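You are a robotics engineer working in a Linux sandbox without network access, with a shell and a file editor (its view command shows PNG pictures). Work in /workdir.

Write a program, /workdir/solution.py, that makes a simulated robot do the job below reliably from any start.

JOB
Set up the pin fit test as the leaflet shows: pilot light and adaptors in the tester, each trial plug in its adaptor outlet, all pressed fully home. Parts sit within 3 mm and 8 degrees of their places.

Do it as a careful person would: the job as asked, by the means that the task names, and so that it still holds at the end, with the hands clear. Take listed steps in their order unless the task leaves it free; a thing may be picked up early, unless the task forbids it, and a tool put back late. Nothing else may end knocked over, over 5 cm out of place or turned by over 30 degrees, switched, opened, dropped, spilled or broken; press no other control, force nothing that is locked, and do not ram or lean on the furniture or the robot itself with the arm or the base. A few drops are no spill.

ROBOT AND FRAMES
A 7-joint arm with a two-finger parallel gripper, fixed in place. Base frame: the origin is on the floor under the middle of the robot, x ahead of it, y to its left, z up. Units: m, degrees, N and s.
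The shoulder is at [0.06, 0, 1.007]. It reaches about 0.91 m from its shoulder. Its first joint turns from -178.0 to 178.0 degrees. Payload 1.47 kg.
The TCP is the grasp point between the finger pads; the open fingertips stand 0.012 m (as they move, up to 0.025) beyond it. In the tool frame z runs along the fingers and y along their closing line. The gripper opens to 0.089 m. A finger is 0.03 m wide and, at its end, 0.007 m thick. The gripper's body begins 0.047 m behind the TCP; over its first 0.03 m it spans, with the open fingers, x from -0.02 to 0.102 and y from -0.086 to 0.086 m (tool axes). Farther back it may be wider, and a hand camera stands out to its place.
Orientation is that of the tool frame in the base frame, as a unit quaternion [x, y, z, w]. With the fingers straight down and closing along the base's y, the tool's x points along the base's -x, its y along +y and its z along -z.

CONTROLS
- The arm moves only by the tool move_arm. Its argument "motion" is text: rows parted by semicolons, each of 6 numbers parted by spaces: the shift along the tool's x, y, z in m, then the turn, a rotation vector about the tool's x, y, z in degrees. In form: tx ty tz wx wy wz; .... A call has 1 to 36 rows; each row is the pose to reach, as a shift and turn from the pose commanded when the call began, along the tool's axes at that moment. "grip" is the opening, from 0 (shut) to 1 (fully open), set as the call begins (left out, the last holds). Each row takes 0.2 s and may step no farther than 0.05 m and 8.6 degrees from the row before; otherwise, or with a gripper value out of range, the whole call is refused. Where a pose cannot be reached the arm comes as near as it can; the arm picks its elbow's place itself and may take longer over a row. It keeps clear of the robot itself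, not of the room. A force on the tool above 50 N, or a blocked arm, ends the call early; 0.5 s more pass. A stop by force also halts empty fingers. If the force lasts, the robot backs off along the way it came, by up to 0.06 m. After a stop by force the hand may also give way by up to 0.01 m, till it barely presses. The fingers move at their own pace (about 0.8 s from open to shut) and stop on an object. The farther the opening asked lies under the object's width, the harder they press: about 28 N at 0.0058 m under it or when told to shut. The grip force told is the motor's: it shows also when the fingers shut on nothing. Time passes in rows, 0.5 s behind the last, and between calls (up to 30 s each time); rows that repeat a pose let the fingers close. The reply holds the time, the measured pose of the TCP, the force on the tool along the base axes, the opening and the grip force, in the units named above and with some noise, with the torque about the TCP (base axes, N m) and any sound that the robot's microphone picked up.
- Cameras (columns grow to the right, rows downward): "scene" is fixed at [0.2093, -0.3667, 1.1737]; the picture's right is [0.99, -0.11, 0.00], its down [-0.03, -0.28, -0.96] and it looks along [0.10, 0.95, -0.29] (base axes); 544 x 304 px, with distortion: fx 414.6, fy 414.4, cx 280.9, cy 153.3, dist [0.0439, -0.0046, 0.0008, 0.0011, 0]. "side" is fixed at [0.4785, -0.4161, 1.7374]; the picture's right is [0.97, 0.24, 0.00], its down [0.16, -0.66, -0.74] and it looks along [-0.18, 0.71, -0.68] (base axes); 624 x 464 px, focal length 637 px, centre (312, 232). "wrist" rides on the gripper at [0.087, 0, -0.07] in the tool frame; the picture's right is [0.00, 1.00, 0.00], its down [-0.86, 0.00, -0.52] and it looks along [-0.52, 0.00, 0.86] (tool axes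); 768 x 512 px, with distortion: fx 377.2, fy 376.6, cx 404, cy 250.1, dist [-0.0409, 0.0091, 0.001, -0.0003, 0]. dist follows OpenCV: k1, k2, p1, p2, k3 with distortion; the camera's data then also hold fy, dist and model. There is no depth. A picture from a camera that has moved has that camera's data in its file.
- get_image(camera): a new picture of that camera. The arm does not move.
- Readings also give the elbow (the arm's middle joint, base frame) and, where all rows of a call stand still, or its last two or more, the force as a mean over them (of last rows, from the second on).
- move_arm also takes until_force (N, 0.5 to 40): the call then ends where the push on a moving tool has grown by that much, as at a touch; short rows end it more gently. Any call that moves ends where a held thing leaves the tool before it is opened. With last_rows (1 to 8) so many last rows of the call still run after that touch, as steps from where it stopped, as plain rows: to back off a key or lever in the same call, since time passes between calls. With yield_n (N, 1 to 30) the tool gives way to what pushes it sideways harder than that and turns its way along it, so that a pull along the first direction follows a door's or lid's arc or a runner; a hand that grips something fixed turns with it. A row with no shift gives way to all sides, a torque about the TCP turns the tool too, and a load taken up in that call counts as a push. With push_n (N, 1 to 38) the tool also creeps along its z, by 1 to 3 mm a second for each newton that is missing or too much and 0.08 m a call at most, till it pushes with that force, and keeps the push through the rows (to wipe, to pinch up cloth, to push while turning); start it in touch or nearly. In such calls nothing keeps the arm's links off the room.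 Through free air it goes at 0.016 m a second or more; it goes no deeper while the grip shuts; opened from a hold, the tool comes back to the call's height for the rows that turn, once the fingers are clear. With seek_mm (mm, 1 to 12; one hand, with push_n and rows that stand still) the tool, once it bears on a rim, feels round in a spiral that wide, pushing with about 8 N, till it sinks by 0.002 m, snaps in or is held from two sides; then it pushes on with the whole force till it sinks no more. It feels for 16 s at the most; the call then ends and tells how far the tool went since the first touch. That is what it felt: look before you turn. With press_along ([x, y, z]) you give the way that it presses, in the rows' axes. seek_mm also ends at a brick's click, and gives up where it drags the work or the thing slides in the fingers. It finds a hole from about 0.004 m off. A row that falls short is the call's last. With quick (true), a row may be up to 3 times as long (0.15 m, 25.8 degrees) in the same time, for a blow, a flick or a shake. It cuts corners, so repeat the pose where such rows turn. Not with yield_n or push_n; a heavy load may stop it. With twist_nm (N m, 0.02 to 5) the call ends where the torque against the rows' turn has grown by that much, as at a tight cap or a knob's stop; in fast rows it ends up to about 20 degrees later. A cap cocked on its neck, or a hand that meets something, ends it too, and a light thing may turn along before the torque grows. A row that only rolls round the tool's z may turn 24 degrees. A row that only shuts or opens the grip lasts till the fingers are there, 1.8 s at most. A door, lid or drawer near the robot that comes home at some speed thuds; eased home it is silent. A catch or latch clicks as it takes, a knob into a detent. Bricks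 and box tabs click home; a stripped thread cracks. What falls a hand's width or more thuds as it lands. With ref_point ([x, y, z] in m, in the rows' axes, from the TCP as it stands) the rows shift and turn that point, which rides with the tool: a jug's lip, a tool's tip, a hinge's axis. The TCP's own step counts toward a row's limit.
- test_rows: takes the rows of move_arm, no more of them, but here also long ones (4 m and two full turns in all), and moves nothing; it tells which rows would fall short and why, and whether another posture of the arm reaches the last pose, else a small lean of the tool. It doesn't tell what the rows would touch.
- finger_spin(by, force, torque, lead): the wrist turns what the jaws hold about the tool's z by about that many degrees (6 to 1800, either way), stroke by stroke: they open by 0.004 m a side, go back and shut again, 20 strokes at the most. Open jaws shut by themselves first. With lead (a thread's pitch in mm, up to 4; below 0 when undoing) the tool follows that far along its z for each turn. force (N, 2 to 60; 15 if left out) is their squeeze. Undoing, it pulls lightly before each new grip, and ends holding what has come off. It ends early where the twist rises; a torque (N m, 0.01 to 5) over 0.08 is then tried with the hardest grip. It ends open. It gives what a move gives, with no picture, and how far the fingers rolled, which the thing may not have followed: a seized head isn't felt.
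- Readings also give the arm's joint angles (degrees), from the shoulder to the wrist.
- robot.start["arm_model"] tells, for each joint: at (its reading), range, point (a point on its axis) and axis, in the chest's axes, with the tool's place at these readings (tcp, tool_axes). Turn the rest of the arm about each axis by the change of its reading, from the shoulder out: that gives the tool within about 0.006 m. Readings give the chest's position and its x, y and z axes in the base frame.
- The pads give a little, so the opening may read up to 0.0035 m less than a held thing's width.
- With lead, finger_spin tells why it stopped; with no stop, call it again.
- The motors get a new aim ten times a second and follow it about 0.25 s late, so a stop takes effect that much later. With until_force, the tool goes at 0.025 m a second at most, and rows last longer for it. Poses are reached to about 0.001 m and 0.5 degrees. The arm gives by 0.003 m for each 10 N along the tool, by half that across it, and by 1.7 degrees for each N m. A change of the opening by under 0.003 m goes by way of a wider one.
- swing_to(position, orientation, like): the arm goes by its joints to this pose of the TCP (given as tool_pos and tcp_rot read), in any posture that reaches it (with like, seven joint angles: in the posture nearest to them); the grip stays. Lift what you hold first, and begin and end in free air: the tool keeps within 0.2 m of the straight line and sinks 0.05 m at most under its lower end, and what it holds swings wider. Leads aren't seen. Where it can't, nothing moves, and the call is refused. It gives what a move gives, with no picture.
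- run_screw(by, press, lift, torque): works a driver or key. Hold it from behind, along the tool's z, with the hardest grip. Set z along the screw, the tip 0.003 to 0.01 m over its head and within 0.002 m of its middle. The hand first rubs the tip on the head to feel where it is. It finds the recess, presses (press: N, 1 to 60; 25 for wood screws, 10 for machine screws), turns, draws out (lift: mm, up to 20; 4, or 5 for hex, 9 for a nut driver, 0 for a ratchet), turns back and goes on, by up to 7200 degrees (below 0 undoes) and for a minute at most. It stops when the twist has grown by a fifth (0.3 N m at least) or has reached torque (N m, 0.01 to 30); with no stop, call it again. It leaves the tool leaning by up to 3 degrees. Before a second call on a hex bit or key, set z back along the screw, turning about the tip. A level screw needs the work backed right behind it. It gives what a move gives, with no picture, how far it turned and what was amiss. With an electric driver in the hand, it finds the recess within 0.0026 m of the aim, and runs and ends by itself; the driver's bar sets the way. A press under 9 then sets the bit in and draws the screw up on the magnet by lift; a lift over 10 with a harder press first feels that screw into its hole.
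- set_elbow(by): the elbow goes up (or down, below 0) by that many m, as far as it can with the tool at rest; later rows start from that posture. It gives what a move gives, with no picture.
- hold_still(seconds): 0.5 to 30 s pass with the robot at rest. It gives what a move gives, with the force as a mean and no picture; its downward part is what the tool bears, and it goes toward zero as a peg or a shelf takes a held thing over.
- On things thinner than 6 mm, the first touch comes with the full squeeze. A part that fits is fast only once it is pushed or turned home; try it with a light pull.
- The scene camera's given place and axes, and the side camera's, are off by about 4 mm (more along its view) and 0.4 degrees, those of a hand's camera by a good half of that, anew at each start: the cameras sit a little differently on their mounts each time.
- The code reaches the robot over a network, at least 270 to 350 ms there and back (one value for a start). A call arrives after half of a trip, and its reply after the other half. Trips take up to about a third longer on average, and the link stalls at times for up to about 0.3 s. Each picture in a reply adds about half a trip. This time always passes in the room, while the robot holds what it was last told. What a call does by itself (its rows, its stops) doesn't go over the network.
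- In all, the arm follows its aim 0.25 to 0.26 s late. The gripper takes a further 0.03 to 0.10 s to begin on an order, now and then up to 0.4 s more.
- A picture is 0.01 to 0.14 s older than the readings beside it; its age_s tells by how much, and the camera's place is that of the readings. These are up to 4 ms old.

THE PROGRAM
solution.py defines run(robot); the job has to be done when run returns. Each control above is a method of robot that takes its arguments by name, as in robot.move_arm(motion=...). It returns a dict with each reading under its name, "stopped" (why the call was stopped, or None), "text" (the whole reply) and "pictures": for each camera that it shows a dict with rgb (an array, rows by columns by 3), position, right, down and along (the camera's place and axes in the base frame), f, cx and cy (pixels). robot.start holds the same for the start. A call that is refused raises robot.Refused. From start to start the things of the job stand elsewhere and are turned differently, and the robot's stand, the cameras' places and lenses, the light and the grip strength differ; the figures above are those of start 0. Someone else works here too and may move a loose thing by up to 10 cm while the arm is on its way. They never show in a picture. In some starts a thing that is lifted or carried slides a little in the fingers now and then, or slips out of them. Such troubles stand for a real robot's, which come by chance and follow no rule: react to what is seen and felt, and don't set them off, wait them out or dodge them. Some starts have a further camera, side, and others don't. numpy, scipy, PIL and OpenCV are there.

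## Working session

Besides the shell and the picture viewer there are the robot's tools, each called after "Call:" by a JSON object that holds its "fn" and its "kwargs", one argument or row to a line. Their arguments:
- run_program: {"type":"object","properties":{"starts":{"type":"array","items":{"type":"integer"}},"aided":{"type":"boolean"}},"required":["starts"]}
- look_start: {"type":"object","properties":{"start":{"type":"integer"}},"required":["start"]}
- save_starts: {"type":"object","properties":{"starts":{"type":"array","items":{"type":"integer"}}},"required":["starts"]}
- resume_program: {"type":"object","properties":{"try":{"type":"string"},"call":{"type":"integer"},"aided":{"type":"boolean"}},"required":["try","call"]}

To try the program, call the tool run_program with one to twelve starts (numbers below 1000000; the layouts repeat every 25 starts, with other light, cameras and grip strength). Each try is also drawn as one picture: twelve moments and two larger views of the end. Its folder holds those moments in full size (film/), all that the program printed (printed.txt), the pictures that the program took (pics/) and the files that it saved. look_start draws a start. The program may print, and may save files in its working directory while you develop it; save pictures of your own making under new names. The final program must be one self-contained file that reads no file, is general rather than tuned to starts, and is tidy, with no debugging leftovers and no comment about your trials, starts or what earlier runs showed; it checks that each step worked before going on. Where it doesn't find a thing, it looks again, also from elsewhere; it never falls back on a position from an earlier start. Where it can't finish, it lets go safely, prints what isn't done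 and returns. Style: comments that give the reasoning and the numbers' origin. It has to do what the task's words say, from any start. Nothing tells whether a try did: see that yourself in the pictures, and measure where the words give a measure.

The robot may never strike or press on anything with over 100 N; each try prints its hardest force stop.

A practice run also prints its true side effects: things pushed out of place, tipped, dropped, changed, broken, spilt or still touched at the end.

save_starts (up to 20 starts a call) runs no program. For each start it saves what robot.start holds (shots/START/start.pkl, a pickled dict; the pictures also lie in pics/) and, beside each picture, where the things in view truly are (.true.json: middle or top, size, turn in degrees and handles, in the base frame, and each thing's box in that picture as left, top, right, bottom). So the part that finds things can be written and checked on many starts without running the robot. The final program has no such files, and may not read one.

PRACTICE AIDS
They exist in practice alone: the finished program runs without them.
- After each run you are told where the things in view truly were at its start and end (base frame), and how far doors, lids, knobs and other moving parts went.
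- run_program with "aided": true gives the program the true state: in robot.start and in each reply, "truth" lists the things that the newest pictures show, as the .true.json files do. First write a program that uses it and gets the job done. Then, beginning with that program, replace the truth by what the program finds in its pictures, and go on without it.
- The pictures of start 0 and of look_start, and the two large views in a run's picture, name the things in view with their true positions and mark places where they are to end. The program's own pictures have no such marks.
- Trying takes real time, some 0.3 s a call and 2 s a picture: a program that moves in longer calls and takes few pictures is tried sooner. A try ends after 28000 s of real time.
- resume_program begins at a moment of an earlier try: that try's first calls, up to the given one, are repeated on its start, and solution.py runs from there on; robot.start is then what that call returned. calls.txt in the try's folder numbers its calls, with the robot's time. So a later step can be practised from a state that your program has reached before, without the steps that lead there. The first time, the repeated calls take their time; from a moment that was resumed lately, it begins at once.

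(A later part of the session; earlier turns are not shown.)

View /workdir/runs/003_start1/pics/000_side.png

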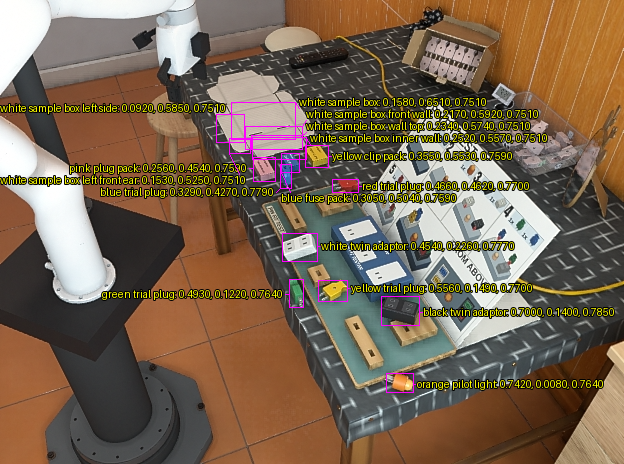

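```bash
cd /workdir; mkdir -p v; cat > /tmp/a.py <<'E'
import json,glob,pickle,numpy as np,cv2
ims=[]
for s in range(30):
    d=pickle.load(open(f'shots/{s}/start.pkl','rb'))
    T={}
    for f in glob.glob(f'shots/{s}/pics/*.true.json'):
        for t in json.load(open(f))['things']: T[t['name']]=t
    print(s,d['tool_pos'],d['tcp_rot'],list(d['pictures']),d['chest position'][2])
    if s>=26: continue
    for n,t in sorted(T.items()):
        if not any(k in n for k in ['trial','adaptor','pilot','tester','board']): continue
        p=t['centre']
        print('    %-12s %6.3f %6.3f %6.3f y%4d t%3d'%(n[:12],p[0],p[1],p[2],t.get('yaw',0),t.get('tilt',0)), *([int(x*1000) for x in t['size']] if 'pin' in n else []))
E
python3 /tmp/a.py
```

```text
0 [0.1842, 0.3663, 1.091] [0.0, 1.0, 0.0, 0.0] ['scene', 'wrist', 'side'] 1.007
    black twin a  0.545  0.406  0.772 y-121 t 32
    blue trial p  0.223  0.590  0.770 y-172 t 90
    green trial   0.407  0.294  0.779 y -16 t  0
    orange pilot  0.220  0.508  0.786 y -49 t  0
    pin fit test  0.318  0.545  0.765 y -45 t  0 520 210 30
    pin fit test  0.352  0.579  0.780 y -45 t  0 200 96 36
    red trial pl  0.160  0.542  0.779 y -83 t  0
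    white twin a  0.123  0.740  0.772 y 104 t 30
    yellow trial  0.419  0.431  0.770 y -58 t 90
1 [0.1599, 0.3299, 1.0456] [0.0, 1.0, 0.0, 0.0] ['scene', 'wrist', 'side'] 1.0072
    black twin a  0.700  0.140  0.785 y -89 t  5
    blue trial p  0.329  0.427  0.779 y 138 t  0
    green trial   0.493  0.122  0.764 y -55 t 90
    orange pilot  0.742  0.008  0.764 y  92 t 90
    red trial pl  0.466  0.462  0.770 y 131 t 98
    white twin a  0.454  0.226  0.777 y 121 t 21
    yellow trial  0.556  0.149  0.770 y 148 t 90
2 [0.4033, 0.3439, 1.0771] [0.0, 1.0, 0.0, 0.0] ['scene', 'wrist', 'side'] 1.0069
    black twin a  0.567  0.361  0.780 y  41 t 21
    blue trial p  0.409  0.632  0.770 y -30 t 90
    green trial   0.567  0.201  0.779 y  22 t  0
    orange pilot  0.319  0.686  0.786 y -80 t  0
    pin fit test  0.459  0.474  0.765 y -45 t  0 520 210 30
    pin fit test  0.493  0.508  0.780 y -45 t  0 200 96 36
    red trial pl  0.238  0.688  0.779 y 154 t  0
    white twin a  0.358  0.589  0.785 y  19 t  4
    yellow trial  0.617  0.275  0.770 y -27 t 90
3 [0.2888, 0.325, 1.0759] [0.0, 1.0, 0.0, 0.0] ['scene', 'wrist', 'side'] 1.007
    black twin a  0.564  0.212  0.772 y 140 t 32
    blue trial p  0.392  0.711  0.764 y 151 t 90
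    green trial   0.365  0.508  0.770 y  90 t 90
    orange pilot  0.344  0.427  0.774 y -26 t  0
    pin fit test  0.459  0.474  0.765 y -45 t  0 520 210 30
    pin fit test  0.493  0.508  0.780 y -45 t  0 200 96 36
    red trial pl  0.263  0.653  0.767 y -70 t100
    white twin a  0.438  0.360  0.773 y 125 t 31
    yellow trial  0.660  0.301  0.768 y  40 t111
4 [0.1395, 0.3319, 1.0845] [-0.001, 1.0, 0.0, 0.0] ['scene', 'wrist', 'side'] 1.0069
    black twin a  0.610  0.188  0.770 y -16 t  4
    blue trial p  0.307  0.586  0.791 y -67 t  0
    green trial   0.722  0.251  0.779 y -39 t  0
    orange pilot  0.252  0.513  0.774 y -97 t  0
    red trial pl  0.382  0.406  0.770 y 130 t 90
    white twin a  0.397  0.480  0.778 y  53 t 18
    yellow trial  0.592  0.322  0.776 y 101 t 90
5 [0.4152, 0.2507, 1.0583] [0.0, 1.0, 0.0, 0.0] ['scene', 'wrist', 'side'] 1.0071
    black twin a  0.416  0.381  0.770 y -63 t  4
    blue trial p  0.250  0.552  0.770 y  75 t 90
    green trial   0.628  0.316  0.779 y -57 t  0
    orange pilot  0.594  0.287  0.774 y -13 t  0
    pin fit test  0.424  0.509  0.765 y -45 t  0 520 210 30
    pin fit test  0.458  0.543  0.780 y -45 t  0 200 96 36
    red trial pl  0.196  0.725  0.779 y   6 t  0
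    white twin a  0.136  0.651  0.766 y  17 t 18
    yellow trial  0.516  0.412  0.770 y -45 t 90
6 [0.1564, 0.3915, 1.1144] [0.0, 1.0, 0.0, 0.0] ['scene', 'wrist', 'side'] 1.0071
    black twin a  0.522  0.252  0.772 y 149 t 32
    blue trial p  0.406  0.482  0.770 y-154 t 90
    green trial   0.320  0.486  0.770 y 114 t 90
    orange pilot  0.305  0.728  0.786 y -51 t  0
    red trial pl  0.425  0.343  0.764 y-120 t 94
    white twin a  0.190  0.714  0.766 y  14 t 18
    yellow trial  0.382  0.384  0.779 y-179 t  0
7 [0.1629, 0.3886, 1.0877] [0.0, 1.0, 0.0, 0.0] ['scene', 'wrist', 'side'] 1.0069
    black twin a  0.338  0.453  0.779 y  -2 t 41
    blue trial p  0.259  0.455  0.770 y   5 t114
    green trial   0.240  0.525  0.770 y  37 t 90
    orange pilot  0.442  0.503  0.786 y 178 t  0
    pin fit test  0.340  0.560  0.765 y   0 t  0 520 210 30
    pin fit test  0.340  0.608  0.780 y   0 t  0 200 96 36
    red trial pl  0.145  0.683  0.779 y -14 t  0
    white twin a  0.114  0.542  0.780 y  88 t 58
    yellow trial  0.490  0.597  0.770 y -10 t 90
8 [0.3899, -0.0389, 1.0941] [0.0, 1.0, 0.0, 0.0] ['scene', 'wrist', 'side'] 1.007
    black twin a  0.582  0.132  0.766 y -55 t 18
    blue trial p  0.302  0.472  0.770 y  68 t 90
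    green trial   0.329  0.371  0.770 y 100 t 90
    orange pilot  0.462  0.289  0.786 y-141 t  0
    red trial pl  0.437  0.190  0.779 y -13 t  0
    white twin a  0.344  0.611  0.778 y 163 t 48
    yellow trial  0.626  0.224  0.770 y -29 t 90
9 [0.1422, 0.4097, 1.0617] [-0.001, 1.0, 0.0, 0.0] ['scene', 'wrist', 'side'] 1.007
    black twin a  0.539  0.376  0.785 y  91 t  5
    blue trial p  0.292  0.409  0.766 y -79 t104
    green trial   0.356  0.400  0.770 y 111 t 90
    orange pilot  0.144  0.553  0.774 y 100 t  0
    pin fit test  0.353  0.509  0.765 y -45 t  0 520 210 30
    pin fit test  0.387  0.543  0.780 y -45 t  0 200 96 36
    red trial pl  0.273  0.497  0.770 y -66 t 90
    white twin a  0.150  0.710  0.768 y 160 t 90
    yellow trial  0.542  0.287  0.779 y  39 t  0
10 [0.47, 0.2228, 1.1023] [0.0, 1.0, 0.0, 0.0] ['scene', 'wrist', 'side'] 1.0071
    black twin a  0.552  0.342  0.786 y -51 t  0
    blue trial p  0.213  0.692  0.779 y -37 t  0
    green trial   0.604  0.293  0.779 y 128 t  0
    orange pilot  0.334  0.352  0.774 y  17 t  0
    pin fit test  0.389  0.474  0.765 y -45 t  0 520 210 30
    pin fit test  0.423  0.508  0.780 y -45 t  0 200 96 36
    red trial pl  0.218  0.632  0.770 y -90 t 90
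    white twin a  0.140  0.669  0.768 y -74 t 90
    yellow trial  0.518  0.404  0.776 y 168 t 90
11 [-0.0106, 0.4132, 1.0733] [0.0, 1.0, 0.0, 0.0] ['scene', 'wrist', 'side'] 1.007
    black twin a  0.500  0.464  0.777 y -44 t 18
    blue trial p  0.215  0.636  0.770 y  35 t 90
    green trial   0.427  0.301  0.770 y  40 t 90
    orange pilot  0.322  0.410  0.786 y  50 t  0
    red trial pl  0.334  0.495  0.787 y  45 t 45
    white twin a  0.143  0.740  0.768 y 160 t 90
    yellow trial  0.364  0.341  0.766 y 107 t 65
12 [0.415, 0.2048, 1.0167] [0.0, 1.0, 0.0, 0.0] ['scene', 'wrist', 'side'] 1.0071
    black twin a  0.564  0.395  0.780 y -13 t 90
    blue trial p  0.283  0.687  0.770 y -42 t108
    green trial   0.344  0.335  0.779 y  41 t  0
    orange pilot  0.587  0.255  0.786 y-146 t  0
    pin fit test  0.424  0.439  0.765 y -45 t  0 520 210 30
    pin fit test  0.458  0.473  0.780 y -45 t  0 200 96 36
    red trial pl  0.451  0.256  0.779 y -52 t  0
    white twin a  0.286  0.556  0.781 y-135 t 48
    yellow trial  0.435  0.379  0.770 y  46 t 90
13 [0.46, 0.2039, 1.1003] [0.0, 1.0, 0.0, 0.0] ['scene', 'wrist', 'side'] 1.0072
    black twin a  0.524  0.317  0.785 y -95 t  5
    blue trial p  0.249  0.603  0.770 y -31 t 90
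    green trial   0.348  0.305  0.770 y  86 t 90
    orange pilot  0.096  0.532  0.764 y -57 t 90
    pin fit test  0.389  0.403  0.765 y -45 t  0 520 210 30
    pin fit test  0.423  0.437  0.780 y -45 t  0 200 96 36
    red trial pl  0.160  0.567  0.762 y-147 t 98
    white twin a  0.342  0.378  0.786 y 149 t  7
    yellow trial  0.394  0.225  0.764 y 125 t107
14 [0.3603, 0.3416, 1.0484] [0.0, 1.0, 0.0, 0.0] ['scene', 'wrist', 'side'] 1.007
    black twin a  0.650  0.326  0.784 y -11 t  4
    blue trial p  0.355  0.491  0.770 y 141 t 90
    green trial   0.489  0.406  0.770 y  46 t 90
    orange pilot  0.380  0.447  0.786 y-179 t  0
    pin fit test  0.459  0.474  0.765 y -45 t  0 520 210 30
    pin fit test  0.493  0.508  0.780 y -45 t  0 200 96 36
    red trial pl  0.261  0.513  0.765 y-135 t 90
    white twin a  0.268  0.686  0.766 y -25 t 18
    yellow trial  0.599  0.431  0.770 y -71 t 90
15 [0.4097, 0.2153, 1.0665] [0.0, 1.0, 0.0, 0.0] ['scene', 'wrist', 'side'] 1.0068
    black twin a  0.628  0.188  0.770 y  19 t  4
    blue trial p  0.365  0.389  0.770 y-118 t 90
    green trial   0.403  0.349  0.781 y 135 t 54
    orange pilot  0.434  0.301  0.786 y-121 t  0
    pin fit test  0.424  0.368  0.765 y -45 t  0 520 210 30
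    pin fit test  0.458  0.402  0.780 y -45 t  0 200 96 36
    red trial pl  0.346  0.496  0.770 y -57 t 90
    white twin a  0.210  0.575  0.766 y-107 t 18
    yellow trial  0.387  0.265  0.770 y-116 t 90
16 [0.2753, 0.3776, 1.1094] [0.0, 1.0, 0.0, 0.0] ['scene', 'wrist', 'side'] 1.007
    black twin a  0.657  0.258  0.771 y 148 t180
    blue trial p  0.373  0.333  0.779 y 119 t  0
    green trial   0.281  0.422  0.779 y  37 t  0
    orange pilot  0.285  0.644  0.786 y -99 t  0
    pin fit test  0.424  0.439  0.765 y -45 t  0 520 210 30
    pin fit test  0.458  0.473  0.780 y -45 t  0 200 96 36
    red trial pl  0.155  0.542  0.779 y 137 t  0
    white twin a  0.337  0.429  0.780 y -35 t 90
    yellow trial  0.511  0.322  0.770 y-113 t 90
17 [0.4486, 0.1129, 1.0162] [0.0, 1.0, 0.0, 0.0] ['scene', 'wrist', 'side'] 1.007
    black twin a  0.266  0.397  0.775 y 143 t 27
    blue trial p  0.247  0.658  0.779 y -68 t  0
    green trial   0.338  0.296  0.767 y -71 t106
    orange pilot  0.498  0.116  0.774 y-110 t  0
    pin fit test  0.389  0.403  0.765 y -45 t  0 520 210 30
    pin fit test  0.423  0.437  0.780 y -45 t  0 200 96 36
    red trial pl  0.191  0.439  0.779 y 172 t  0
    white twin a  0.118  0.575  0.766 y   1 t 18
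    yellow trial  0.382  0.300  0.770 y -13 t 90
18 [0.2523, 0.354, 1.0123] [0.0, 1.0, 0.0, 0.0] ['scene', 'wrist', 'side'] 1.0068
    black twin a  0.534  0.349  0.786 y -49 t  0
    blue trial p  0.258  0.594  0.770 y  48 t 90
    green trial   0.586  0.308  0.770 y -67 t 87
    orange pilot  0.273  0.500  0.786 y  84 t  0
    pin fit test  0.389  0.474  0.765 y -45 t  0 520 210 30
    pin fit test  0.423  0.508  0.780 y -45 t  0 200 96 36
    red trial pl  0.347  0.358  0.766 y 138 t 61
    white twin a  0.153  0.644  0.770 y-127 t  5
    yellow trial  0.295  0.442  0.770 y -16 t 90
19 [0.4892, 0.072, 1.0231] [0.0, 1.0, 0.0, 0.0] ['scene', 'wrist', 'side'] 1.007
    black twin a  0.605  0.318  0.785 y -94 t  7
    blue trial p  0.399  0.427  0.770 y  46 t 90
    green trial   0.457  0.337  0.770 y 177 t 90
    orange pilot  0.334  0.429  0.786 y  27 t  0
    pin fit test  0.459  0.403  0.765 y -45 t  0 520 210 30
    pin fit test  0.493  0.437  0.780 y -45 t  0 200 96 36
    red trial pl  0.246  0.440  0.779 y  92 t  0
    white twin a  0.183  0.588  0.773 y  46 t  4
    yellow trial  0.675  0.241  0.779 y-110 t  0
20 [0.1618, 0.3526, 1.1114] [0.0, 1.0, 0.0, 0.0] ['scene', 'wrist', 'side'] 1.007
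    black twin a  0.633  0.403  0.785 y  53 t  5
    blue trial p  0.322  0.483  0.770 y-102 t 90
    green trial   0.575  0.283  0.767 y  -1 t103
    orange pilot  0.426  0.330  0.774 y  99 t  0
    red trial pl  0.299  0.602  0.770 y-132 t 90
    white twin a  0.373  0.636  0.780 y -54 t 90
    yellow trial  0.524  0.239  0.779 y 171 t  0
21 [0.2602, 0.3271, 1.0254] [0.0, 1.0, 0.0, 0.001] ['scene', 'wrist', 'side'] 1.007
    black twin a  0.524  0.124  0.772 y 166 t 32
    blue trial p  0.181  0.508  0.779 y -34 t  0
    green trial   0.655  0.188  0.779 y-131 t  0
    orange pilot  0.521  0.275  0.786 y  97 t  0
    pin fit test  0.424  0.368  0.765 y -45 t  0 520 210 30
    pin fit test  0.458  0.402  0.780 y -45 t  0 200 96 36
    red trial pl  0.333  0.627  0.779 y 108 t  0
    white twin a  0.349  0.472  0.780 y  81 t 90
    yellow trial  0.368  0.249  0.779 y-104 t  0
22 [0.3014, 0.338, 1.0651] [0.0, 1.0, 0.0, 0.0] ['scene', 'wrist', 'side'] 1.0069
    black twin a  0.594  0.304  0.786 y  35 t  8
    blue trial p  0.426  0.317  0.770 y   5 t 90
    green trial   0.509  0.127  0.779 y 117 t  0
    orange pilot  0.138  0.543  0.774 y  12 t  0
    pin fit test  0.389  0.403  0.765 y -45 t  0 520 210 30
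    pin fit test  0.423  0.437  0.780 y -45 t  0 200 96 36
    red trial pl  0.233  0.639  0.764 y-123 t 90
    white twin a  0.227  0.407  0.770 y  27 t  4
    yellow trial  0.592  0.211  0.764 y  28 t 90
23 [0.0131, 0.4698, 1.0133] [0.0, 1.0, 0.0, 0.0] ['scene', 'wrist', 'side'] 1.0072
    black twin a  0.588  0.427  0.776 y 135 t 99
    blue trial p  0.242  0.513  0.779 y 135 t  0
    green trial   0.427  0.325  0.779 y   4 t  0
    orange pilot  0.127  0.689  0.786 y -10 t  0
    pin fit test  0.353  0.580  0.765 y -45 t  0 520 210 30
    red trial pl  0.333  0.558  0.770 y-143 t 90
    white twin a  0.197  0.723  0.780 y-159 t 21
    yellow trial  0.388  0.479  0.770 y 179 t 90
24 [0.1441, 0.3675, 1.0757] [-0.001, 1.0, 0.0, 0.0] ['scene', 'wrist', 'side'] 1.007
    black twin a  0.345  0.419  0.778 y-113 t 18
    blue trial p  0.195  0.638  0.770 y  35 t 90
    green trial   0.252  0.613  0.770 y  55 t 90
    orange pilot  0.094  0.680  0.774 y 170 t  0
    pin fit test  0.353  0.509  0.765 y -45 t  0 520 210 30
    pin fit test  0.387  0.543  0.780 y -45 t  0 200 96 36
    red trial pl  0.251  0.748  0.770 y-100 t 90
    white twin a  0.255  0.510  0.778 y  82 t 18
    yellow trial  0.264  0.415  0.779 y 168 t  0
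25 [0.3802, 0.2675, 1.0915] [0.0, 1.0, 0.0, 0.0] ['scene', 'wrist', 'side'] 1.007
    black twin a  0.545  0.406  0.772 y-121 t 32
    blue trial p  0.223  0.590  0.770 y-172 t 90
    green trial   0.407  0.294  0.779 y -16 t  0
    orange pilot  0.220  0.508  0.786 y -49 t  0
    pin fit test  0.318  0.545  0.765 y -45 t  0 520 210 30
    pin fit test  0.352  0.579  0.780 y -45 t  0 200 96 36
    red trial pl  0.160  0.542  0.779 y -83 t  0
    white twin a  0.123  0.740  0.772 y 104 t 30
    yellow trial  0.419  0.431  0.770 y -58 t 90
26 [0.3909, 0.0219, 1.0667] [0.0, 1.0, 0.0, 0.0] ['scene', 'wrist', 'side'] 1.0074
27 [-0.0153, 0.4025, 1.0849] [0.0, 1.0, 0.0, 0.0] ['scene', 'wrist', 'side'] 1.007
28 [0.1258, 0.4405, 1.0345] [0.0, 1.0, 0.0, 0.0] ['scene', 'wrist', 'side'] 1.0071
29 [0.3917, 0.0041, 1.045] [0.0, 1.0, 0.0, 0.0] ['scene', 'wrist', 'side'] 1.0069
```

```bash
cd /workdir; cat > /tmp/a.py <<'E'
import json,glob,pickle,numpy as np,cv2
for cam,sc in (('wrist',0.6),('side',0.75)):
  for g in range(3):
    ims=[]
    for s in range(g*9,g*9+9):
        d=pickle.load(open(f'shots/{s}/start.pkl','rb'))
        im=cv2.resize(d['pictures'][cam]['rgb'][:,:,::-1].copy(),None,fx=sc,fy=sc,interpolation=cv2.INTER_AREA)
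        cv2.putText(im,str(s),(5,25),0,0.9,(0,255,255),2)
        ims.append(im)
    cv2.imwrite(f'v/{cam}{g}.jpg',np.vstack([np.hstack(ims[i*3:i*3+3]) for i in range(3)]))
E
python3 /tmp/a.py
```

```text
(no output)
```

View /workdir/v/side0.jpg

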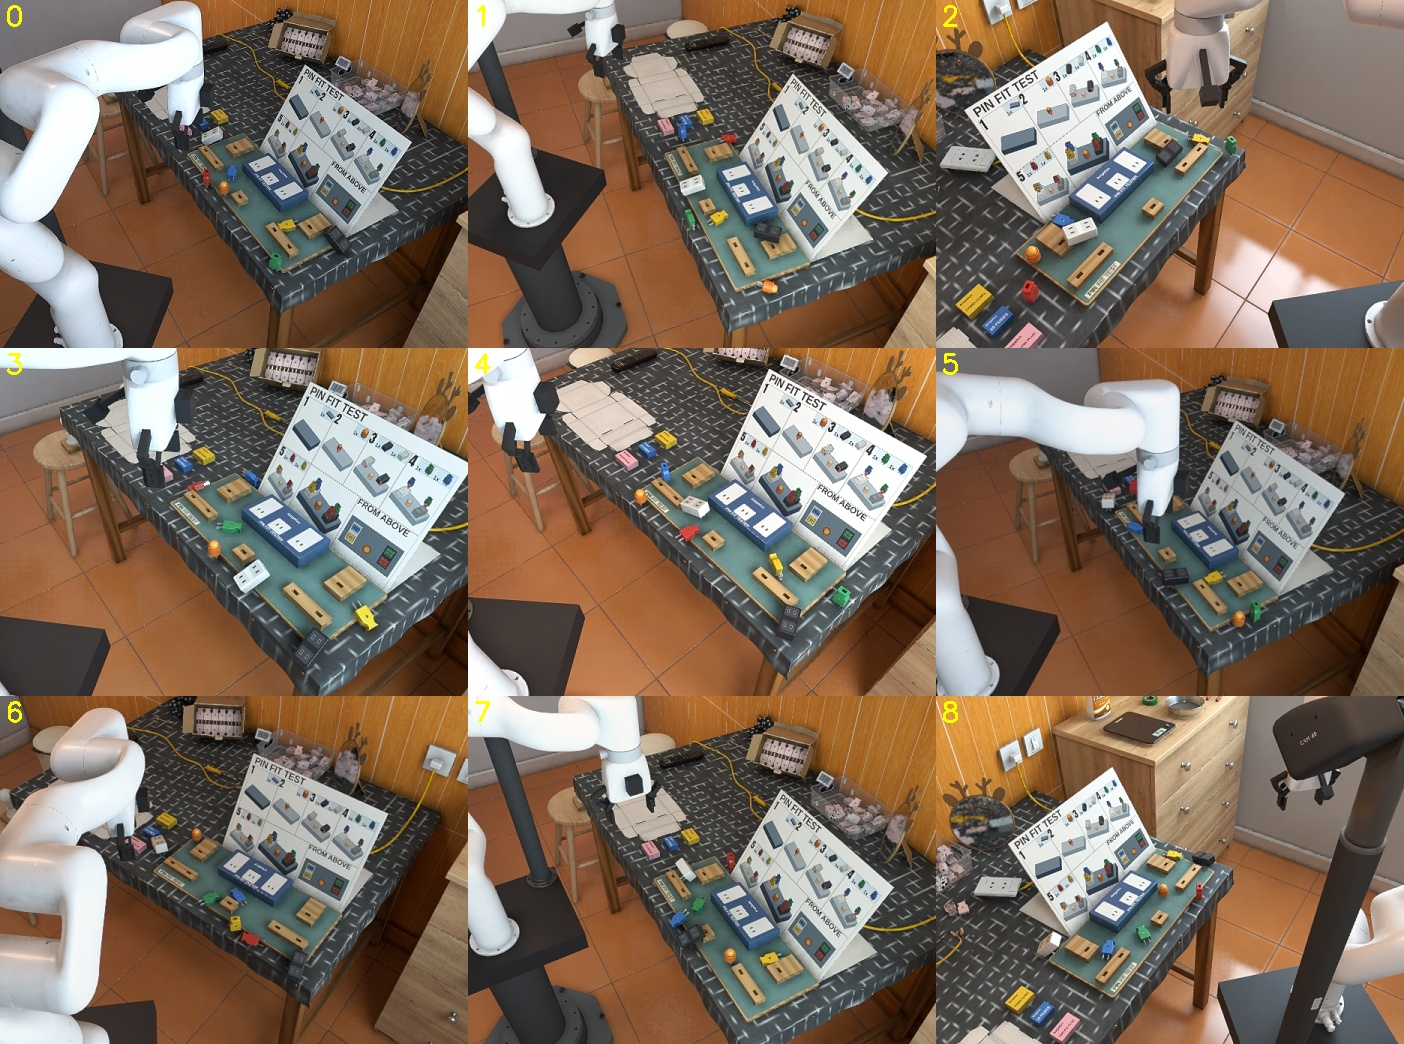

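View /workdir/v/wrist0.jpg

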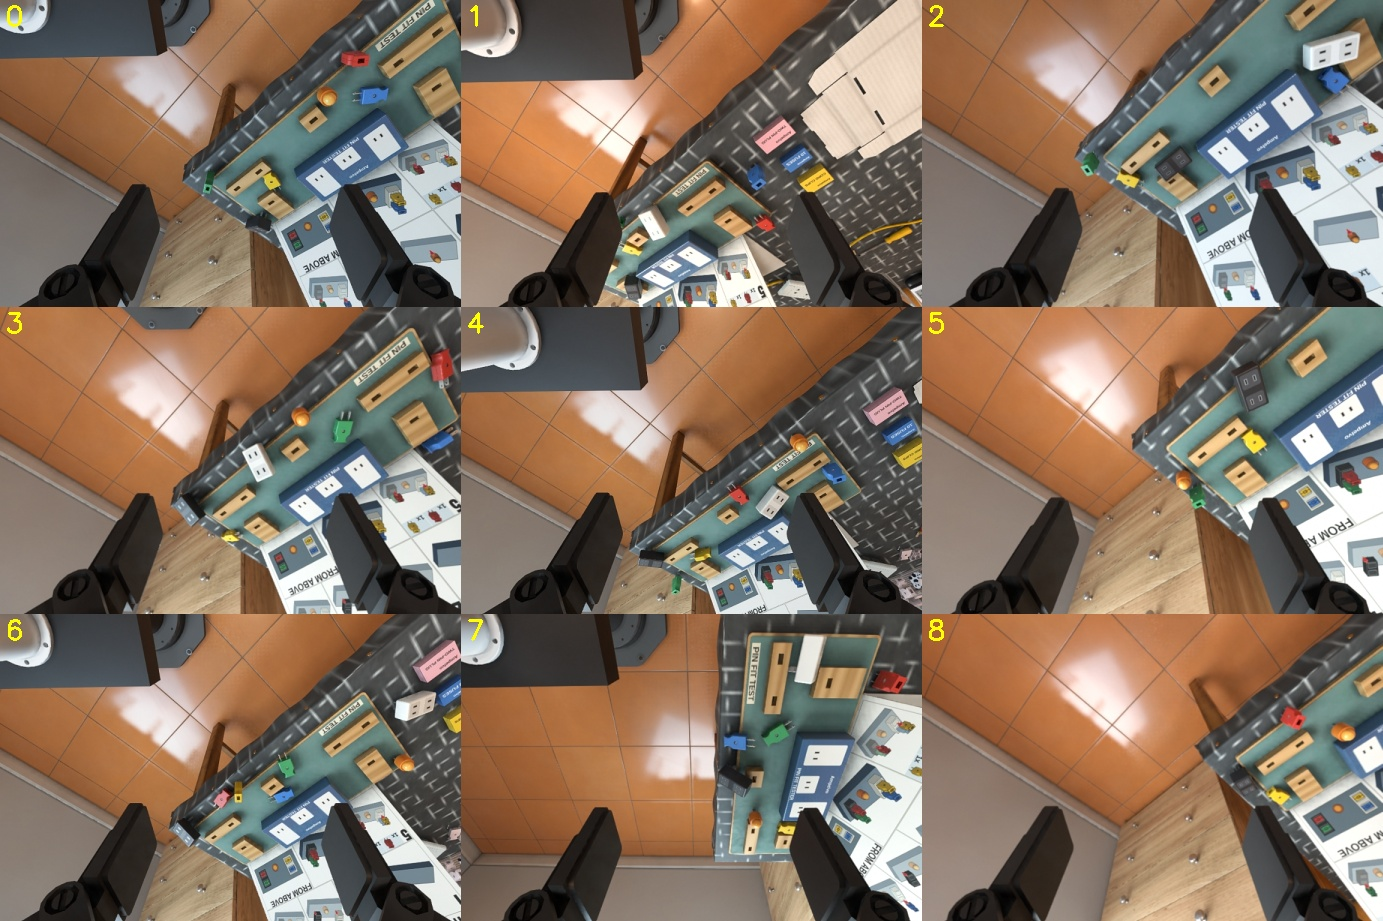

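```bash
cd /workdir; mkdir -p dev; cat > dev/base.py <<'E'
import numpy as np, cv2, pickle, time, os, sys
from scipy.spatial.transform import Rotation as Rot

def unit(v):
    v=np.asarray(v,float); return v/np.linalg.norm(v)
def T_of(R,p):
    T=np.eye(4); T[:3,:3]=R; T[:3,3]=p; return T
def Rz(d): return Rot.from_euler('z',d,degrees=True).as_matrix()
def Rx(d): return Rot.from_euler('x',d,degrees=True).as_matrix()
def Ry(d): return Rot.from_euler('y',d,degrees=True).as_matrix()
CAM_P=np.array([0.087,0,-0.07]); CAM_R=np.array([[0,1,0],[-0.8557,0,-0.5175],[-0.5175,0,0.8557]]).T
class Arm:
    def __init__(s,robot):
        s.r=robot; s.last=robot.start; s.cmd=s.pose(); s.log=[]
    def pose(s):
        return T_of(Rot.from_quat(s.last['tcp_rot']).as_matrix(),s.last['tool_pos'])
    def rows(s,T,step=0.04,turn=8):
        D=np.linalg.inv(s.cmd)@T
        rv=Rot.from_matrix(D[:3,:3]).as_rotvec(degrees=True)
        n=int(max(1,np.ceil(np.linalg.norm(D[:3,3])/step),np.ceil(np.linalg.norm(rv)/turn)))
        return [np.r_[D[:3,3],rv]*(i+1)/n for i in range(n)]
    def go(s,T,step=0.04,turn=8,**k):
        while True:
            rows=s.rows(T,step,turn); part=rows[:36]
            s.last=s.r.move_arm(motion='; '.join(' '.join('%.5f'%x for x in r) for r in part),**k)
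            r=part[-1]; s.cmd=s.cmd@T_of(Rot.from_rotvec(r[3:],degrees=True).as_matrix(),r[:3])
            if s.last['stopped']:
                print('stopped',s.last['stopped']); s.cmd=s.pose(); return False
            if len(rows)<=36: break
        e=np.linalg.norm(s.pose()[:3,3]-T[:3,3])
        if e>0.004: print('short',e,s.last['text']); s.cmd=s.pose(); return False
        return True
    def shot(s,tag,cam='wrist'):
        r=s.r.get_image(camera=cam); s.last=r
        s.log.append(dict(tag=tag,pic=r['pictures'][cam],T=s.pose(),gap=r['finger_gap'],truth=r.get('truth'),q=r['joint angles']))
        return r
    def save(s,name='log.pkl'): pickle.dump(s.log,open(name,'wb'))
def look_pose(target,az,el,dist):
    """camera looks at target from azimuth az (direction it looks along), el below horizon"""
    along=np.array([np.cos(np.radians(az))*np.cos(np.radians(el)),np.sin(np.radians(az))*np.cos(np.radians(el)),-np.sin(np.radians(el))])
    right=np.array([-np.sin(np.radians(az)),np.cos(np.radians(az)),0])
    down=np.cross(along,right)
    Rc=np.c_[right,down,along]; R=Rc@CAM_R.T
    u,_,vt=np.linalg.svd(R); R=u@vt
    return T_of(R,np.asarray(target)-along*dist-R@CAM_P)
E
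cat dev/base.py > solution.py; cat >> solution.py <<'E'
def run(robot):
    print(os.getcwd(), os.listdir('.'), os.path.exists('/workdir/dev'), os.cpu_count())
    a=Arm(robot)
    th={t['name']:t for t in robot.start['truth']}
    t=th['pin fit tester']; B=T_of(Rz(t['yaw']),np.array(t['centre'])+[0,0,0.018]); yaw=t['yaw']
    P=lambda x,y,z:(B@[x,y,z,1])[:3]
    for x in (-0.1,0,0.1):
        for z,y,el in ((0.06,0.1,50),(0.14,0.14,45)):
            a.go(look_pose(P(x,y,z),yaw+90,el,0.26)); a.shot('leaf')
    print(a.last['text']); print(a.last.keys(), a.last['pictures'].keys())
    for x in (-0.2,-0.1,0,0.1,0.2):
        a.go(look_pose(P(x,-0.06,-0.03),yaw+90,85,0.3)); a.shot('top')
    print(a.last['text']); print(a.last.keys(), a.last['pictures'].keys())
    for x in (0.06,0,-0.06):
        a.go(look_pose(P(x,-0.01,0),yaw+90,65,0.18)); a.shot('tester')
    for n,t in th.items():
        if 'pin fit' in n: continue
        for az in (-30,30):
            T=look_pose(t['centre'],yaw+90+az,59,0.19)
            U=a.cmd.copy(); U[2,3]=0.93; a.go(U); U=T.copy(); U[2,3]=0.93; a.go(U)
            a.go(T); a.shot(n)
    print(a.last['text']); print(a.last.keys(), a.last['pictures'].keys())
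    a.save()
E
```

```text
(no output)
```

Call:
{"fn": "run_program", "kwargs": {
  "starts": [0],
  "aided": true
}}

```text
start 0: the program crashed; ended at 4 s after 2 calls; force stops 0; side effects: none; picture: runs/004_start0/film.png
truly, at the start (base frame, m): orange pilot light middle [0.22, 0.508, 0.786], turned -49.0 degrees; white twin adaptor middle [0.123, 0.74, 0.772], turned 104.0 degrees; black twin adaptor middle [0.545, 0.406, 0.772], turned -121.0 degrees; blue trial plug middle [0.223, 0.59, 0.77], turned -172.0 degrees; green trial plug middle [0.407, 0.294, 0.779], turned -16.0 degrees; yellow trial plug middle [0.419, 0.431, 0.77], turned -58.0 degrees; red trial plug middle [0.16, 0.542, 0.779], turned -83.0 degrees; pin fit test work board middle [0.318, 0.545, 0.765], turned -45.0 degrees; pin fit tester middle [0.352, 0.579, 0.78], turned -45.0 degrees
truly, at the end (base frame, m): orange pilot light middle [0.22, 0.508, 0.786], turned -49.0 degrees; white twin adaptor middle [0.123, 0.74, 0.772], turned 104.0 degrees; black twin adaptor middle [0.545, 0.406, 0.772], turned -121.0 degrees; blue trial plug middle [0.223, 0.59, 0.77], turned -172.0 degrees; green trial plug middle [0.407, 0.294, 0.779], turned -16.0 degrees; yellow trial plug middle [0.419, 0.431, 0.77], turned -58.0 degrees; red trial plug middle [0.16, 0.542, 0.779], turned -83.0 degrees; pin fit tester middle [0.352, 0.579, 0.78], turned -45.0 degrees; pin fit test leaflet middle [0.491, 0.657, 0.883], turned -45.0 degrees; pin fit test work board middle [0.318, 0.545, 0.765], turned -45.0 degrees; yellow clip pack middle [0.107, 0.871, 0.759], turned -45.0 degrees; blue fuse pack middle [0.058, 0.822, 0.759], turned -45.0 degrees; pink plug pack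 middle [0.008, 0.772, 0.759], turned -45.0 degrees; case screw middle [0.428, 0.999, 0.752], turned 95.0 degrees; white sample box inner wall middle [0.004, 0.875, 0.751], turned to 0.0 degrees (shut 90.0, open 0.0); plug pin middle [0.367, 1.027, 0.752], turned -167.0 degrees
truly, parts that move: white sample box inner wall turns from 90 (shut) to 0 (open) degrees: 0 at the start, 0 to 0 on the way, 0 at the end
/workdir/runs/004_start0 ['.link', 'solution.py', 'printed.txt', 'pics'] True 2
Traceback (most recent call last):
  File "solution.py", line 54, in run
    a.go(look_pose(P(x,y,z),yaw+90,el,0.26)); a.shot('leaf')
                                              ~~~~~~^^^^^^^^
  File "solution.py", line 35, in shot
    s.log.append(dict(tag=tag,pic=r['pictures'][cam],T=s.pose(),gap=r['finger_gap'],truth=r.get('truth'),q=r['joint angles']))
                                                       ~~~~~~^^
  File "solution.py", line 16, in pose
    return T_of(Rot.from_quat(s.last['tcp_rot']).as_matrix(),s.last['tool_pos'])
                              ~~~~~~^^^^^^^^^^^
KeyError: 'tcp_rot'
```

```bash
cd /workdir; ls -R runs/004_start0; cat runs/004_start0/calls.txt; python3 - <<'E'
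import re
s=open('dev/base.py').read()
s=s.replace("r=s.r.get_image(camera=cam); s.last=r\n","r=s.r.get_image(camera=cam)\n        if not s.log: print(r['text'],r.keys(),s.last.keys(),s.last['pictures'].keys())\n").replace("gap=r['finger_gap']","gap=s.last['finger_gap']").replace("q=r['joint angles']","q=s.last['joint angles']")
old=open('dev/base.py').read()
open('dev/base.py','w').write(s)
t=open('solution.py').read().replace(old,s); open('solution.py','w').write(t)
E
```

```text
runs/004_start0:
calls.txt
film
film.png
pics
printed.txt
solution.py

runs/004_start0/film:
00_0s.png
01_0s.png
02_0s.png
03_0s.png
04_0s.png
05_0s.png
06_4s.png
07_4s.png
08_4s.png
09_4s.png
10_4s.png
11_4s.png

runs/004_start0/pics:
000_scene.json
000_scene.png
000_side.json
000_side.png
000_wrist.json
000_wrist.png
002_wrist.json
002_wrist.png
1 3.4 s move_arm
2 3.9 s get_image
```

Call:
{"fn": "run_program", "kwargs": {
  "starts": [0],
  "aided": true
}}

```text
start 0: the program ran to its end; ended at 118 s after 84 calls; force stops 0; side effects: none; picture: runs/005_start0/film.png
truly, at the start (base frame, m): orange pilot light middle [0.22, 0.508, 0.786], turned -49.0 degrees; white twin adaptor middle [0.123, 0.74, 0.772], turned 104.0 degrees; black twin adaptor middle [0.545, 0.406, 0.772], turned -121.0 degrees; blue trial plug middle [0.223, 0.59, 0.77], turned -172.0 degrees; green trial plug middle [0.407, 0.294, 0.779], turned -16.0 degrees; yellow trial plug middle [0.419, 0.431, 0.77], turned -58.0 degrees; red trial plug middle [0.16, 0.542, 0.779], turned -83.0 degrees; pin fit test work board middle [0.318, 0.545, 0.765], turned -45.0 degrees; pin fit tester middle [0.352, 0.579, 0.78], turned -45.0 degrees
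truly, at the end (base frame, m): orange pilot light middle [0.22, 0.508, 0.786], turned -49.0 degrees; white twin adaptor middle [0.123, 0.74, 0.772], turned 104.0 degrees; black twin adaptor middle [0.545, 0.406, 0.772], turned -121.0 degrees; blue trial plug middle [0.223, 0.59, 0.77], turned -172.0 degrees; green trial plug middle [0.407, 0.294, 0.779], turned -16.0 degrees; yellow trial plug middle [0.419, 0.431, 0.77], turned -58.0 degrees; red trial plug middle [0.16, 0.542, 0.779], turned -83.0 degrees; pin fit test work board middle [0.318, 0.545, 0.765], turned -45.0 degrees; pin fit tester middle [0.352, 0.579, 0.78], turned -45.0 degrees; pink plug pack middle [0.008, 0.772, 0.759], turned -45.0 degrees; blue fuse pack middle [0.058, 0.822, 0.759], turned -45.0 degrees; pin fit test leaflet middle [0.491, 0.657, 0.883], turned -45.0 degrees; yellow clip pack middle [0.107, 0.871, 0.759], turned -45.0 degrees; white sample box inner wall middle [0.004, 0.875, 0.751], turned to 0.0 degrees (shut 90.0, open 0.0); white sample box wall top middle [-0.013, 0.892, 0.751], turned to -0.0 degrees (shut 90.0, open 0.0); white sample box left front ear middle [-0.095, 0.843, 0.751], turned to -0.0 degrees (shut 90.0, open 0.0)
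truly, parts that move: white sample box inner wall turns from 90 (shut) to 0 (open) degrees: 0 at the start, 0 to 0 on the way, 0 at the end; white sample box wall top turns from 90 (shut) to 0 (open) degrees: -0 at the start, -0 to -0 on the way, -0 at the end; white sample box front wall turns from 90 (shut) to 0 (open) degrees: -0 at the start, -0 to -0 on the way, -0 at the end; white sample box left front ear turns from 90 (shut) to 0 (open) degrees: -0 at the start, -0 to -0 on the way, -0 at the end
7.3, 27.8, -6.7, 87.8, -135.5]
elbow: [0.0899, 0.2862, 1.0874]
out of reach, approached as far as the arm can: row 3 (row 3: the arm is stretched; short by 0.006 m and 4.0 degrees)
joints allow a turn about the tool's z of: [320.0, -40.0]
chest position: [0.0001, -0.0, 1.007]
chest axes: [[1.0, 0.0, 0.0], [0.0, 1.0, 0.0], [0.0, 0.0, 1.0]]
short 0.01822854903715597 time: 56.5
tool_pos: [0.1234, 0.7051, 0.9118]
tcp_rot: [-0.358, 0.934, 0.002, 0.001]
force: [-0.1, -0.3, -0.2]
moment: [-0.05, -0.01, 0.02]
finger_gap: 0.0886
grasp_force: 0.0
joint angles: [83.2, 65.2, 7.2, 25.2, -6.6, 89.5, -135.6]
elbow: [0.0884, 0.2892, 1.081]
out of reach, approached as far as the arm can: row 1 (row 1: the arm is stretched; short by 0.018 m and 0.0 degrees)
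joints allow a turn about the tool's z of: [320.0, -40.0]
chest position: [0.0001, -0.0, 1.007]
chest axes: [[1.0, 0.0, 0.0], [0.0, 1.0, 0.0], [0.0, 0.0, 1.0]]
short 0.04478227066840732 time: 74.0
tool_pos: [0.2342, 0.6262, 0.9291]
tcp_rot: [-0.071, 0.998, 0.002, -0.003]
force: [-0.6, -0.4, -0.9]
moment: [0.02, -0.01, 0.02]
finger_gap: 0.0886
grasp_force: 0.0
joint angles: [37.7, 78.3, 101.7, 63.6, -84.2, 105.4, -84.7]
elbow: [0.2532, 0.2145, 1.075]
joints allow a turn about the tool's z of: [260.0, -90.0]
chest position: [0.0001, -0.0, 1.007]
chest axes: [[1.0, 0.0002, 0.0], [-0.0002, 1.0, 0.0], [0.0, 0.0, 1.0]]
short 0.00415805046422643 time: 75.5
tool_pos: [0.2137, 0.5837, 0.8645]
tcp_rot: [-0.131, 0.991, 0.001, -0.001]
force: [-0.3, -0.6, 0.2]
moment: [0.03, 0.02, 0.0]
finger_gap: 0.0886
grasp_force: 0.2
joint angles: [25.9, 85.5, 100.9, 85.7, -86.2, 101.0, -82.7]
elbow: [0.3021, 0.1735, 1.0379]
joints allow a turn about the tool's z of: [260.0, -90.0]
chest position: [0.0001, -0.0, 1.007]
chest axes: [[1.0, 0.0, 0.0], [0.0, 1.0, 0.0], [0.0, 0.0, 1.0]]
time: 117.6
tool_pos: [0.1567, 0.5318, 0.8716]
tcp_rot: [-0.609, 0.793, -0.003, -0.003]
force: [0.3, -0.2, 0.3]
moment: [0.01, 0.02, 0.01]
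finger_gap: 0.0886
grasp_force: 0.0
joint angles: [20.9, 88.3, 104.8, 101.5, -84.9, 104.6, -131.8]
elbow: [0.3163, 0.1538, 1.0299]
joints allow a turn about the tool's z of: [310.0, -40.0]
chest position: [0.0001, -0.0, 1.007]
chest axes: [[1.0, 0.0, 0.0], [0.0, 1.0, 0.0], [0.0, 0.0, 1.0]]
dict_keys(['stopped', 'text', 'time', 'tool_pos', 'tcp_rot', 'force', 'moment', 'finger_gap', 'grasp_force', 'joint angles', 'elbow', "joints allow a turn about the tool's z of", 'chest position', 'chest axes', 'truth', 'pictures']) dict_keys([])
```

```bash
cd /workdir; grep -v -E '^(force|moment|finger|grasp|chest|elbow|tcp_rot)' runs/005_start0/printed.txt | head -70; ls runs/005_start0/pics; cat > dev/mont.py <<'E'
import sys,pickle,cv2,numpy as np
def mont(ims,cols,out,sc=1.0,labels=None):
    ims=[cv2.resize(np.ascontiguousarray(i[:,:,::-1]),None,fx=sc,fy=sc,interpolation=cv2.INTER_AREA if sc<1 else cv2.INTER_CUBIC) for i in ims]
    h=max(i.shape[0] for i in ims); w=max(i.shape[1] for i in ims)
    rows=(len(ims)+cols-1)//cols; M=np.zeros((rows*h,cols*w,3),np.uint8)
    for k,i in enumerate(ims):
        if labels: cv2.putText(i,str(labels[k]),(3,16),0,0.55,(0,0,0),3); cv2.putText(i,str(labels[k]),(3,16),0,0.55,(0,255,255),1)
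        M[k//cols*h:k//cols*h+i.shape[0],k%cols*w:k%cols*w+i.shape[1]]=i
    cv2.imwrite(out,M,[cv2.IMWRITE_JPEG_QUALITY,92] if out.endswith('jpg') else [])
E
python3 - <<'E'
import sys; sys.path.insert(0,'dev')
from mont import *
L=pickle.load(open('runs/005_start0/log.pkl','rb'))
print([l['tag'] for l in L])
mont([l['pic']['rgb'][::-1,::-1] for l in L[:6]],2,'v/a.jpg')
mont([l['pic']['rgb'][::-1,::-1] for l in L[6:14]],2,'v/b.jpg')
E
```

```text
/workdir/runs/005_start0 ['.link', 'solution.py', 'printed.txt', 'pics'] True 2
short 0.004342545099899477 time: 2.6
tool_pos: [0.2997, 0.6692, 1.0046]
joint angles: [69.2, 51.2, 6.7, 37.3, -9.4, 83.8, -151.7]
joints allow a turn about the tool's z of: [340.0, -20.0]
taken dict_keys(['stopped', 'text', 'taken', 'truth', 'pictures']) dict_keys(['stopped', 'text', 'time', 'tool_pos', 'tcp_rot', 'force', 'moment', 'finger_gap', 'grasp_force', 'joint angles', 'elbow', "joints allow a turn about the tool's z of", 'chest position', 'chest axes', 'truth', 'pictures']) dict_keys([])
short 0.06464777558945961 time: 4.6
tool_pos: [0.3045, 0.6725, 1.015]
joint angles: [70.7, 60.0, 4.3, 19.5, -8.2, 91.7, -153.3]
out of reach, approached as far as the arm can: row 1 (row 1: the arm is stretched; short by 0.023 m and 1.0 degrees)
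joints allow a turn about the tool's z of: [330.0, -20.0]
time: 13.4
tool_pos: [0.4658, 0.5487, 1.0762]
joint angles: [51.9, 34.5, 4.2, 55.3, -4.8, 76.9, -169.4]
joints allow a turn about the tool's z of: [360.0, -10.0]
dict_keys(['stopped', 'text', 'time', 'tool_pos', 'tcp_rot', 'force', 'moment', 'finger_gap', 'grasp_force', 'joint angles', 'elbow', "joints allow a turn about the tool's z of", 'chest position', 'chest axes', 'truth', 'pictures']) dict_keys([])
short 0.24464242800647024 time: 15.9
tool_pos: [0.3888, 0.5868, 1.0448]
joint angles: [60.5, 55.8, 3.5, 20.0, -4.1, 101.5, -163.5]
out of reach, approached as far as the arm can: row 3 (row 3: the arm is stretched; short by 0.021 m and 2.0 degrees)
joints allow a turn about the tool's z of: [340.0, -10.0]
short 0.15512601186087172 time: 17.6
tool_pos: [0.3842, 0.5872, 1.042]
joint angles: [60.7, 56.1, 3.7, 19.8, -4.0, 102.1, -163.2]
out of reach, approached as far as the arm can: row 1 (row 1: the arm is stretched; short by 0.028 m and 5.0 degrees)
joints allow a turn about the tool's z of: [340.0, -10.0]
short 0.09709247373354782 time: 19.4
tool_pos: [0.3808, 0.5839, 1.0378]
joint angles: [60.5, 54.0, 3.2, 24.1, -2.9, 101.2, -163.1]
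out of reach, approached as far as the arm can: row 1 (row 1: the arm is stretched; short by 0.02 m and 6.0 degrees)
joints allow a turn about the tool's z of: [340.0, -10.0]
short 0.09425101535325643 time: 21.3
tool_pos: [0.3818, 0.5588, 1.0168]
joint angles: [58.9, 58.7, 3.8, 17.7, -1.8, 109.0, -164.5]
out of reach, approached as far as the arm can: row 2 (row 2: the arm is stretched; short by 0.031 m and 7.0 degrees)
joints allow a turn about the tool's z of: [340.0, -10.0]
short 0.03328735983277024 time: 24.0
tool_pos: [0.4509, 0.437, 0.9782]
joint angles: [46.9, 60.2, 4.3, 21.1, -2.3, 120.4, -176.1]
out of reach, approached as far as the arm can: row 5 (row 5: joint 7 at its end (1 is at the shoulder); short by 0.034 m and 4.0 degrees)
joints allow a turn about the tool's z of: [360.0, 0.0]
time: 24.0
tool_pos: [0.4509, 0.437, 0.9782]
joint angles: [46.9, 60.2, 4.3, 21.1, -2.3, 120.4, -176.1]
out of reach, approached as far as the arm can: row 5 (row 5: joint 7 at its end (1 is at the shoulder); short by 0.034 m and 4.0 degrees)
joints allow a turn about the tool's z of: [360.0, 0.0]
dict_keys(['stopped', 'text', 'time', 'tool_pos', 'tcp_rot', 'force', 'moment', 'finger_gap', 'grasp_force', 'joint angles', 'elbow', 'out of reach, approached as far as the arm can', "joints allow a turn about the tool's z of", 'chest position', 'chest axes', 'truth', 'pictures']) dict_keys([])
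short 0.004118586868082952 time: 31.5
tool_pos: [0.3009, 0.6147, 0.8814]
joint angles: [59.7, 50.8, 15.5, 56.1, -9.4, 79.8, -152.6]
joints allow a turn about the tool's z of: [350.0, -30.0]
short 0.0044068361779197535 time: 37.2
tool_pos: [0.2128, 0.5076, 0.8775]
joint angles: [61.1, 17.5, 13.2, 110.5, -4.7, 52.7, -118.5]
joints allow a turn about the tool's z of: [330.0, -60.0]
short 0.04118317785410302 time: 48.5
tool_pos: [0.1271, 0.6987, 0.9303]
joint angles: [80.3, 65.1, 20.8, 23.3, -18.9, 93.0, -116.3]
out of reach, approached as far as the arm can: row 7 (row 7: the arm is stretched; short by 0.01 m and 2.0 degrees)
joints allow a turn about the tool's z of: [300.0, -60.0]
short 0.06784751836525353 time: 49.8
tool_pos: [0.125, 0.7016, 0.921]
joint angles: [80.5, 65.8, 20.6, 23.4, -18.9, 92.0, -115.1]
out of reach, approached as far as the arm can: row 1 (row 1: the arm is stretched; short by 0.03 m and 4.0 degrees)
joints allow a turn about the tool's z of: [300.0, -60.0]
short 0.031058575683825956 time: 52.9
tool_pos: [0.1253, 0.6987, 0.9293]
joint angles: [81.0, 63.4, 15.7, 26.0, -14.2, 91.4, -115.9]
out of reach, approached as far as the arm can: row 1 (row 1: the arm is stretched; short by 0.006 m and 7.0 degrees)
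joints allow a turn about the tool's z of: [300.0, -60.0]
000_scene.json
000_scene.png
000_side.json
000_side.png
000_wrist.json
000_wrist.png
002_wrist.json
002_wrist.png
004_wrist.json
004_wrist.png
007_wrist.json
007_wrist.png
009_wrist.json
009_wrist.png
011_wrist.json
011_wrist.png
014_wrist.json
014_wrist.png
016_wrist.json
016_wrist.png
018_wrist.json
018_wrist.png
021_wrist.json
021_wrist.png
023_wrist.json
023_wrist.png
025_wrist.json
025_wrist.png
028_wrist.json
028_wrist.png
030_wrist.json
030_wrist.png
032_wrist.json
032_wrist.png
037_wrist.json
037_wrist.png
042_wrist.json
042_wrist.png
047_wrist.json
047_wrist.png
052_wrist.json
052_wrist.png
057_wrist.json
057_wrist.png
062_wrist.json
062_wrist.png
067_wrist.json
067_wrist.png
072_wrist.json
072_wrist.png
077_wrist.json
077_wrist.png
082_wrist.json
082_wrist.png
087_wrist.json
087_wrist.png
092_wrist.json
092_wrist.png
097_wrist.json
097_wrist.png
102_wrist.json
102_wrist.png
['leaf', 'leaf', 'leaf', 'leaf', 'leaf', 'leaf', 'top', 'top', 'top', 'top', 'top', 'tester', 'tester', 'tester', 'orange pilot light', 'orange pilot light', 'white twin adaptor', 'white twin adaptor', 'black twin adaptor', 'black twin adaptor', 'blue trial plug', 'blue trial plug', 'green trial plug', 'green trial plug', 'yellow trial plug', 'yellow trial plug', 'red trial plug', 'red trial plug']
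```

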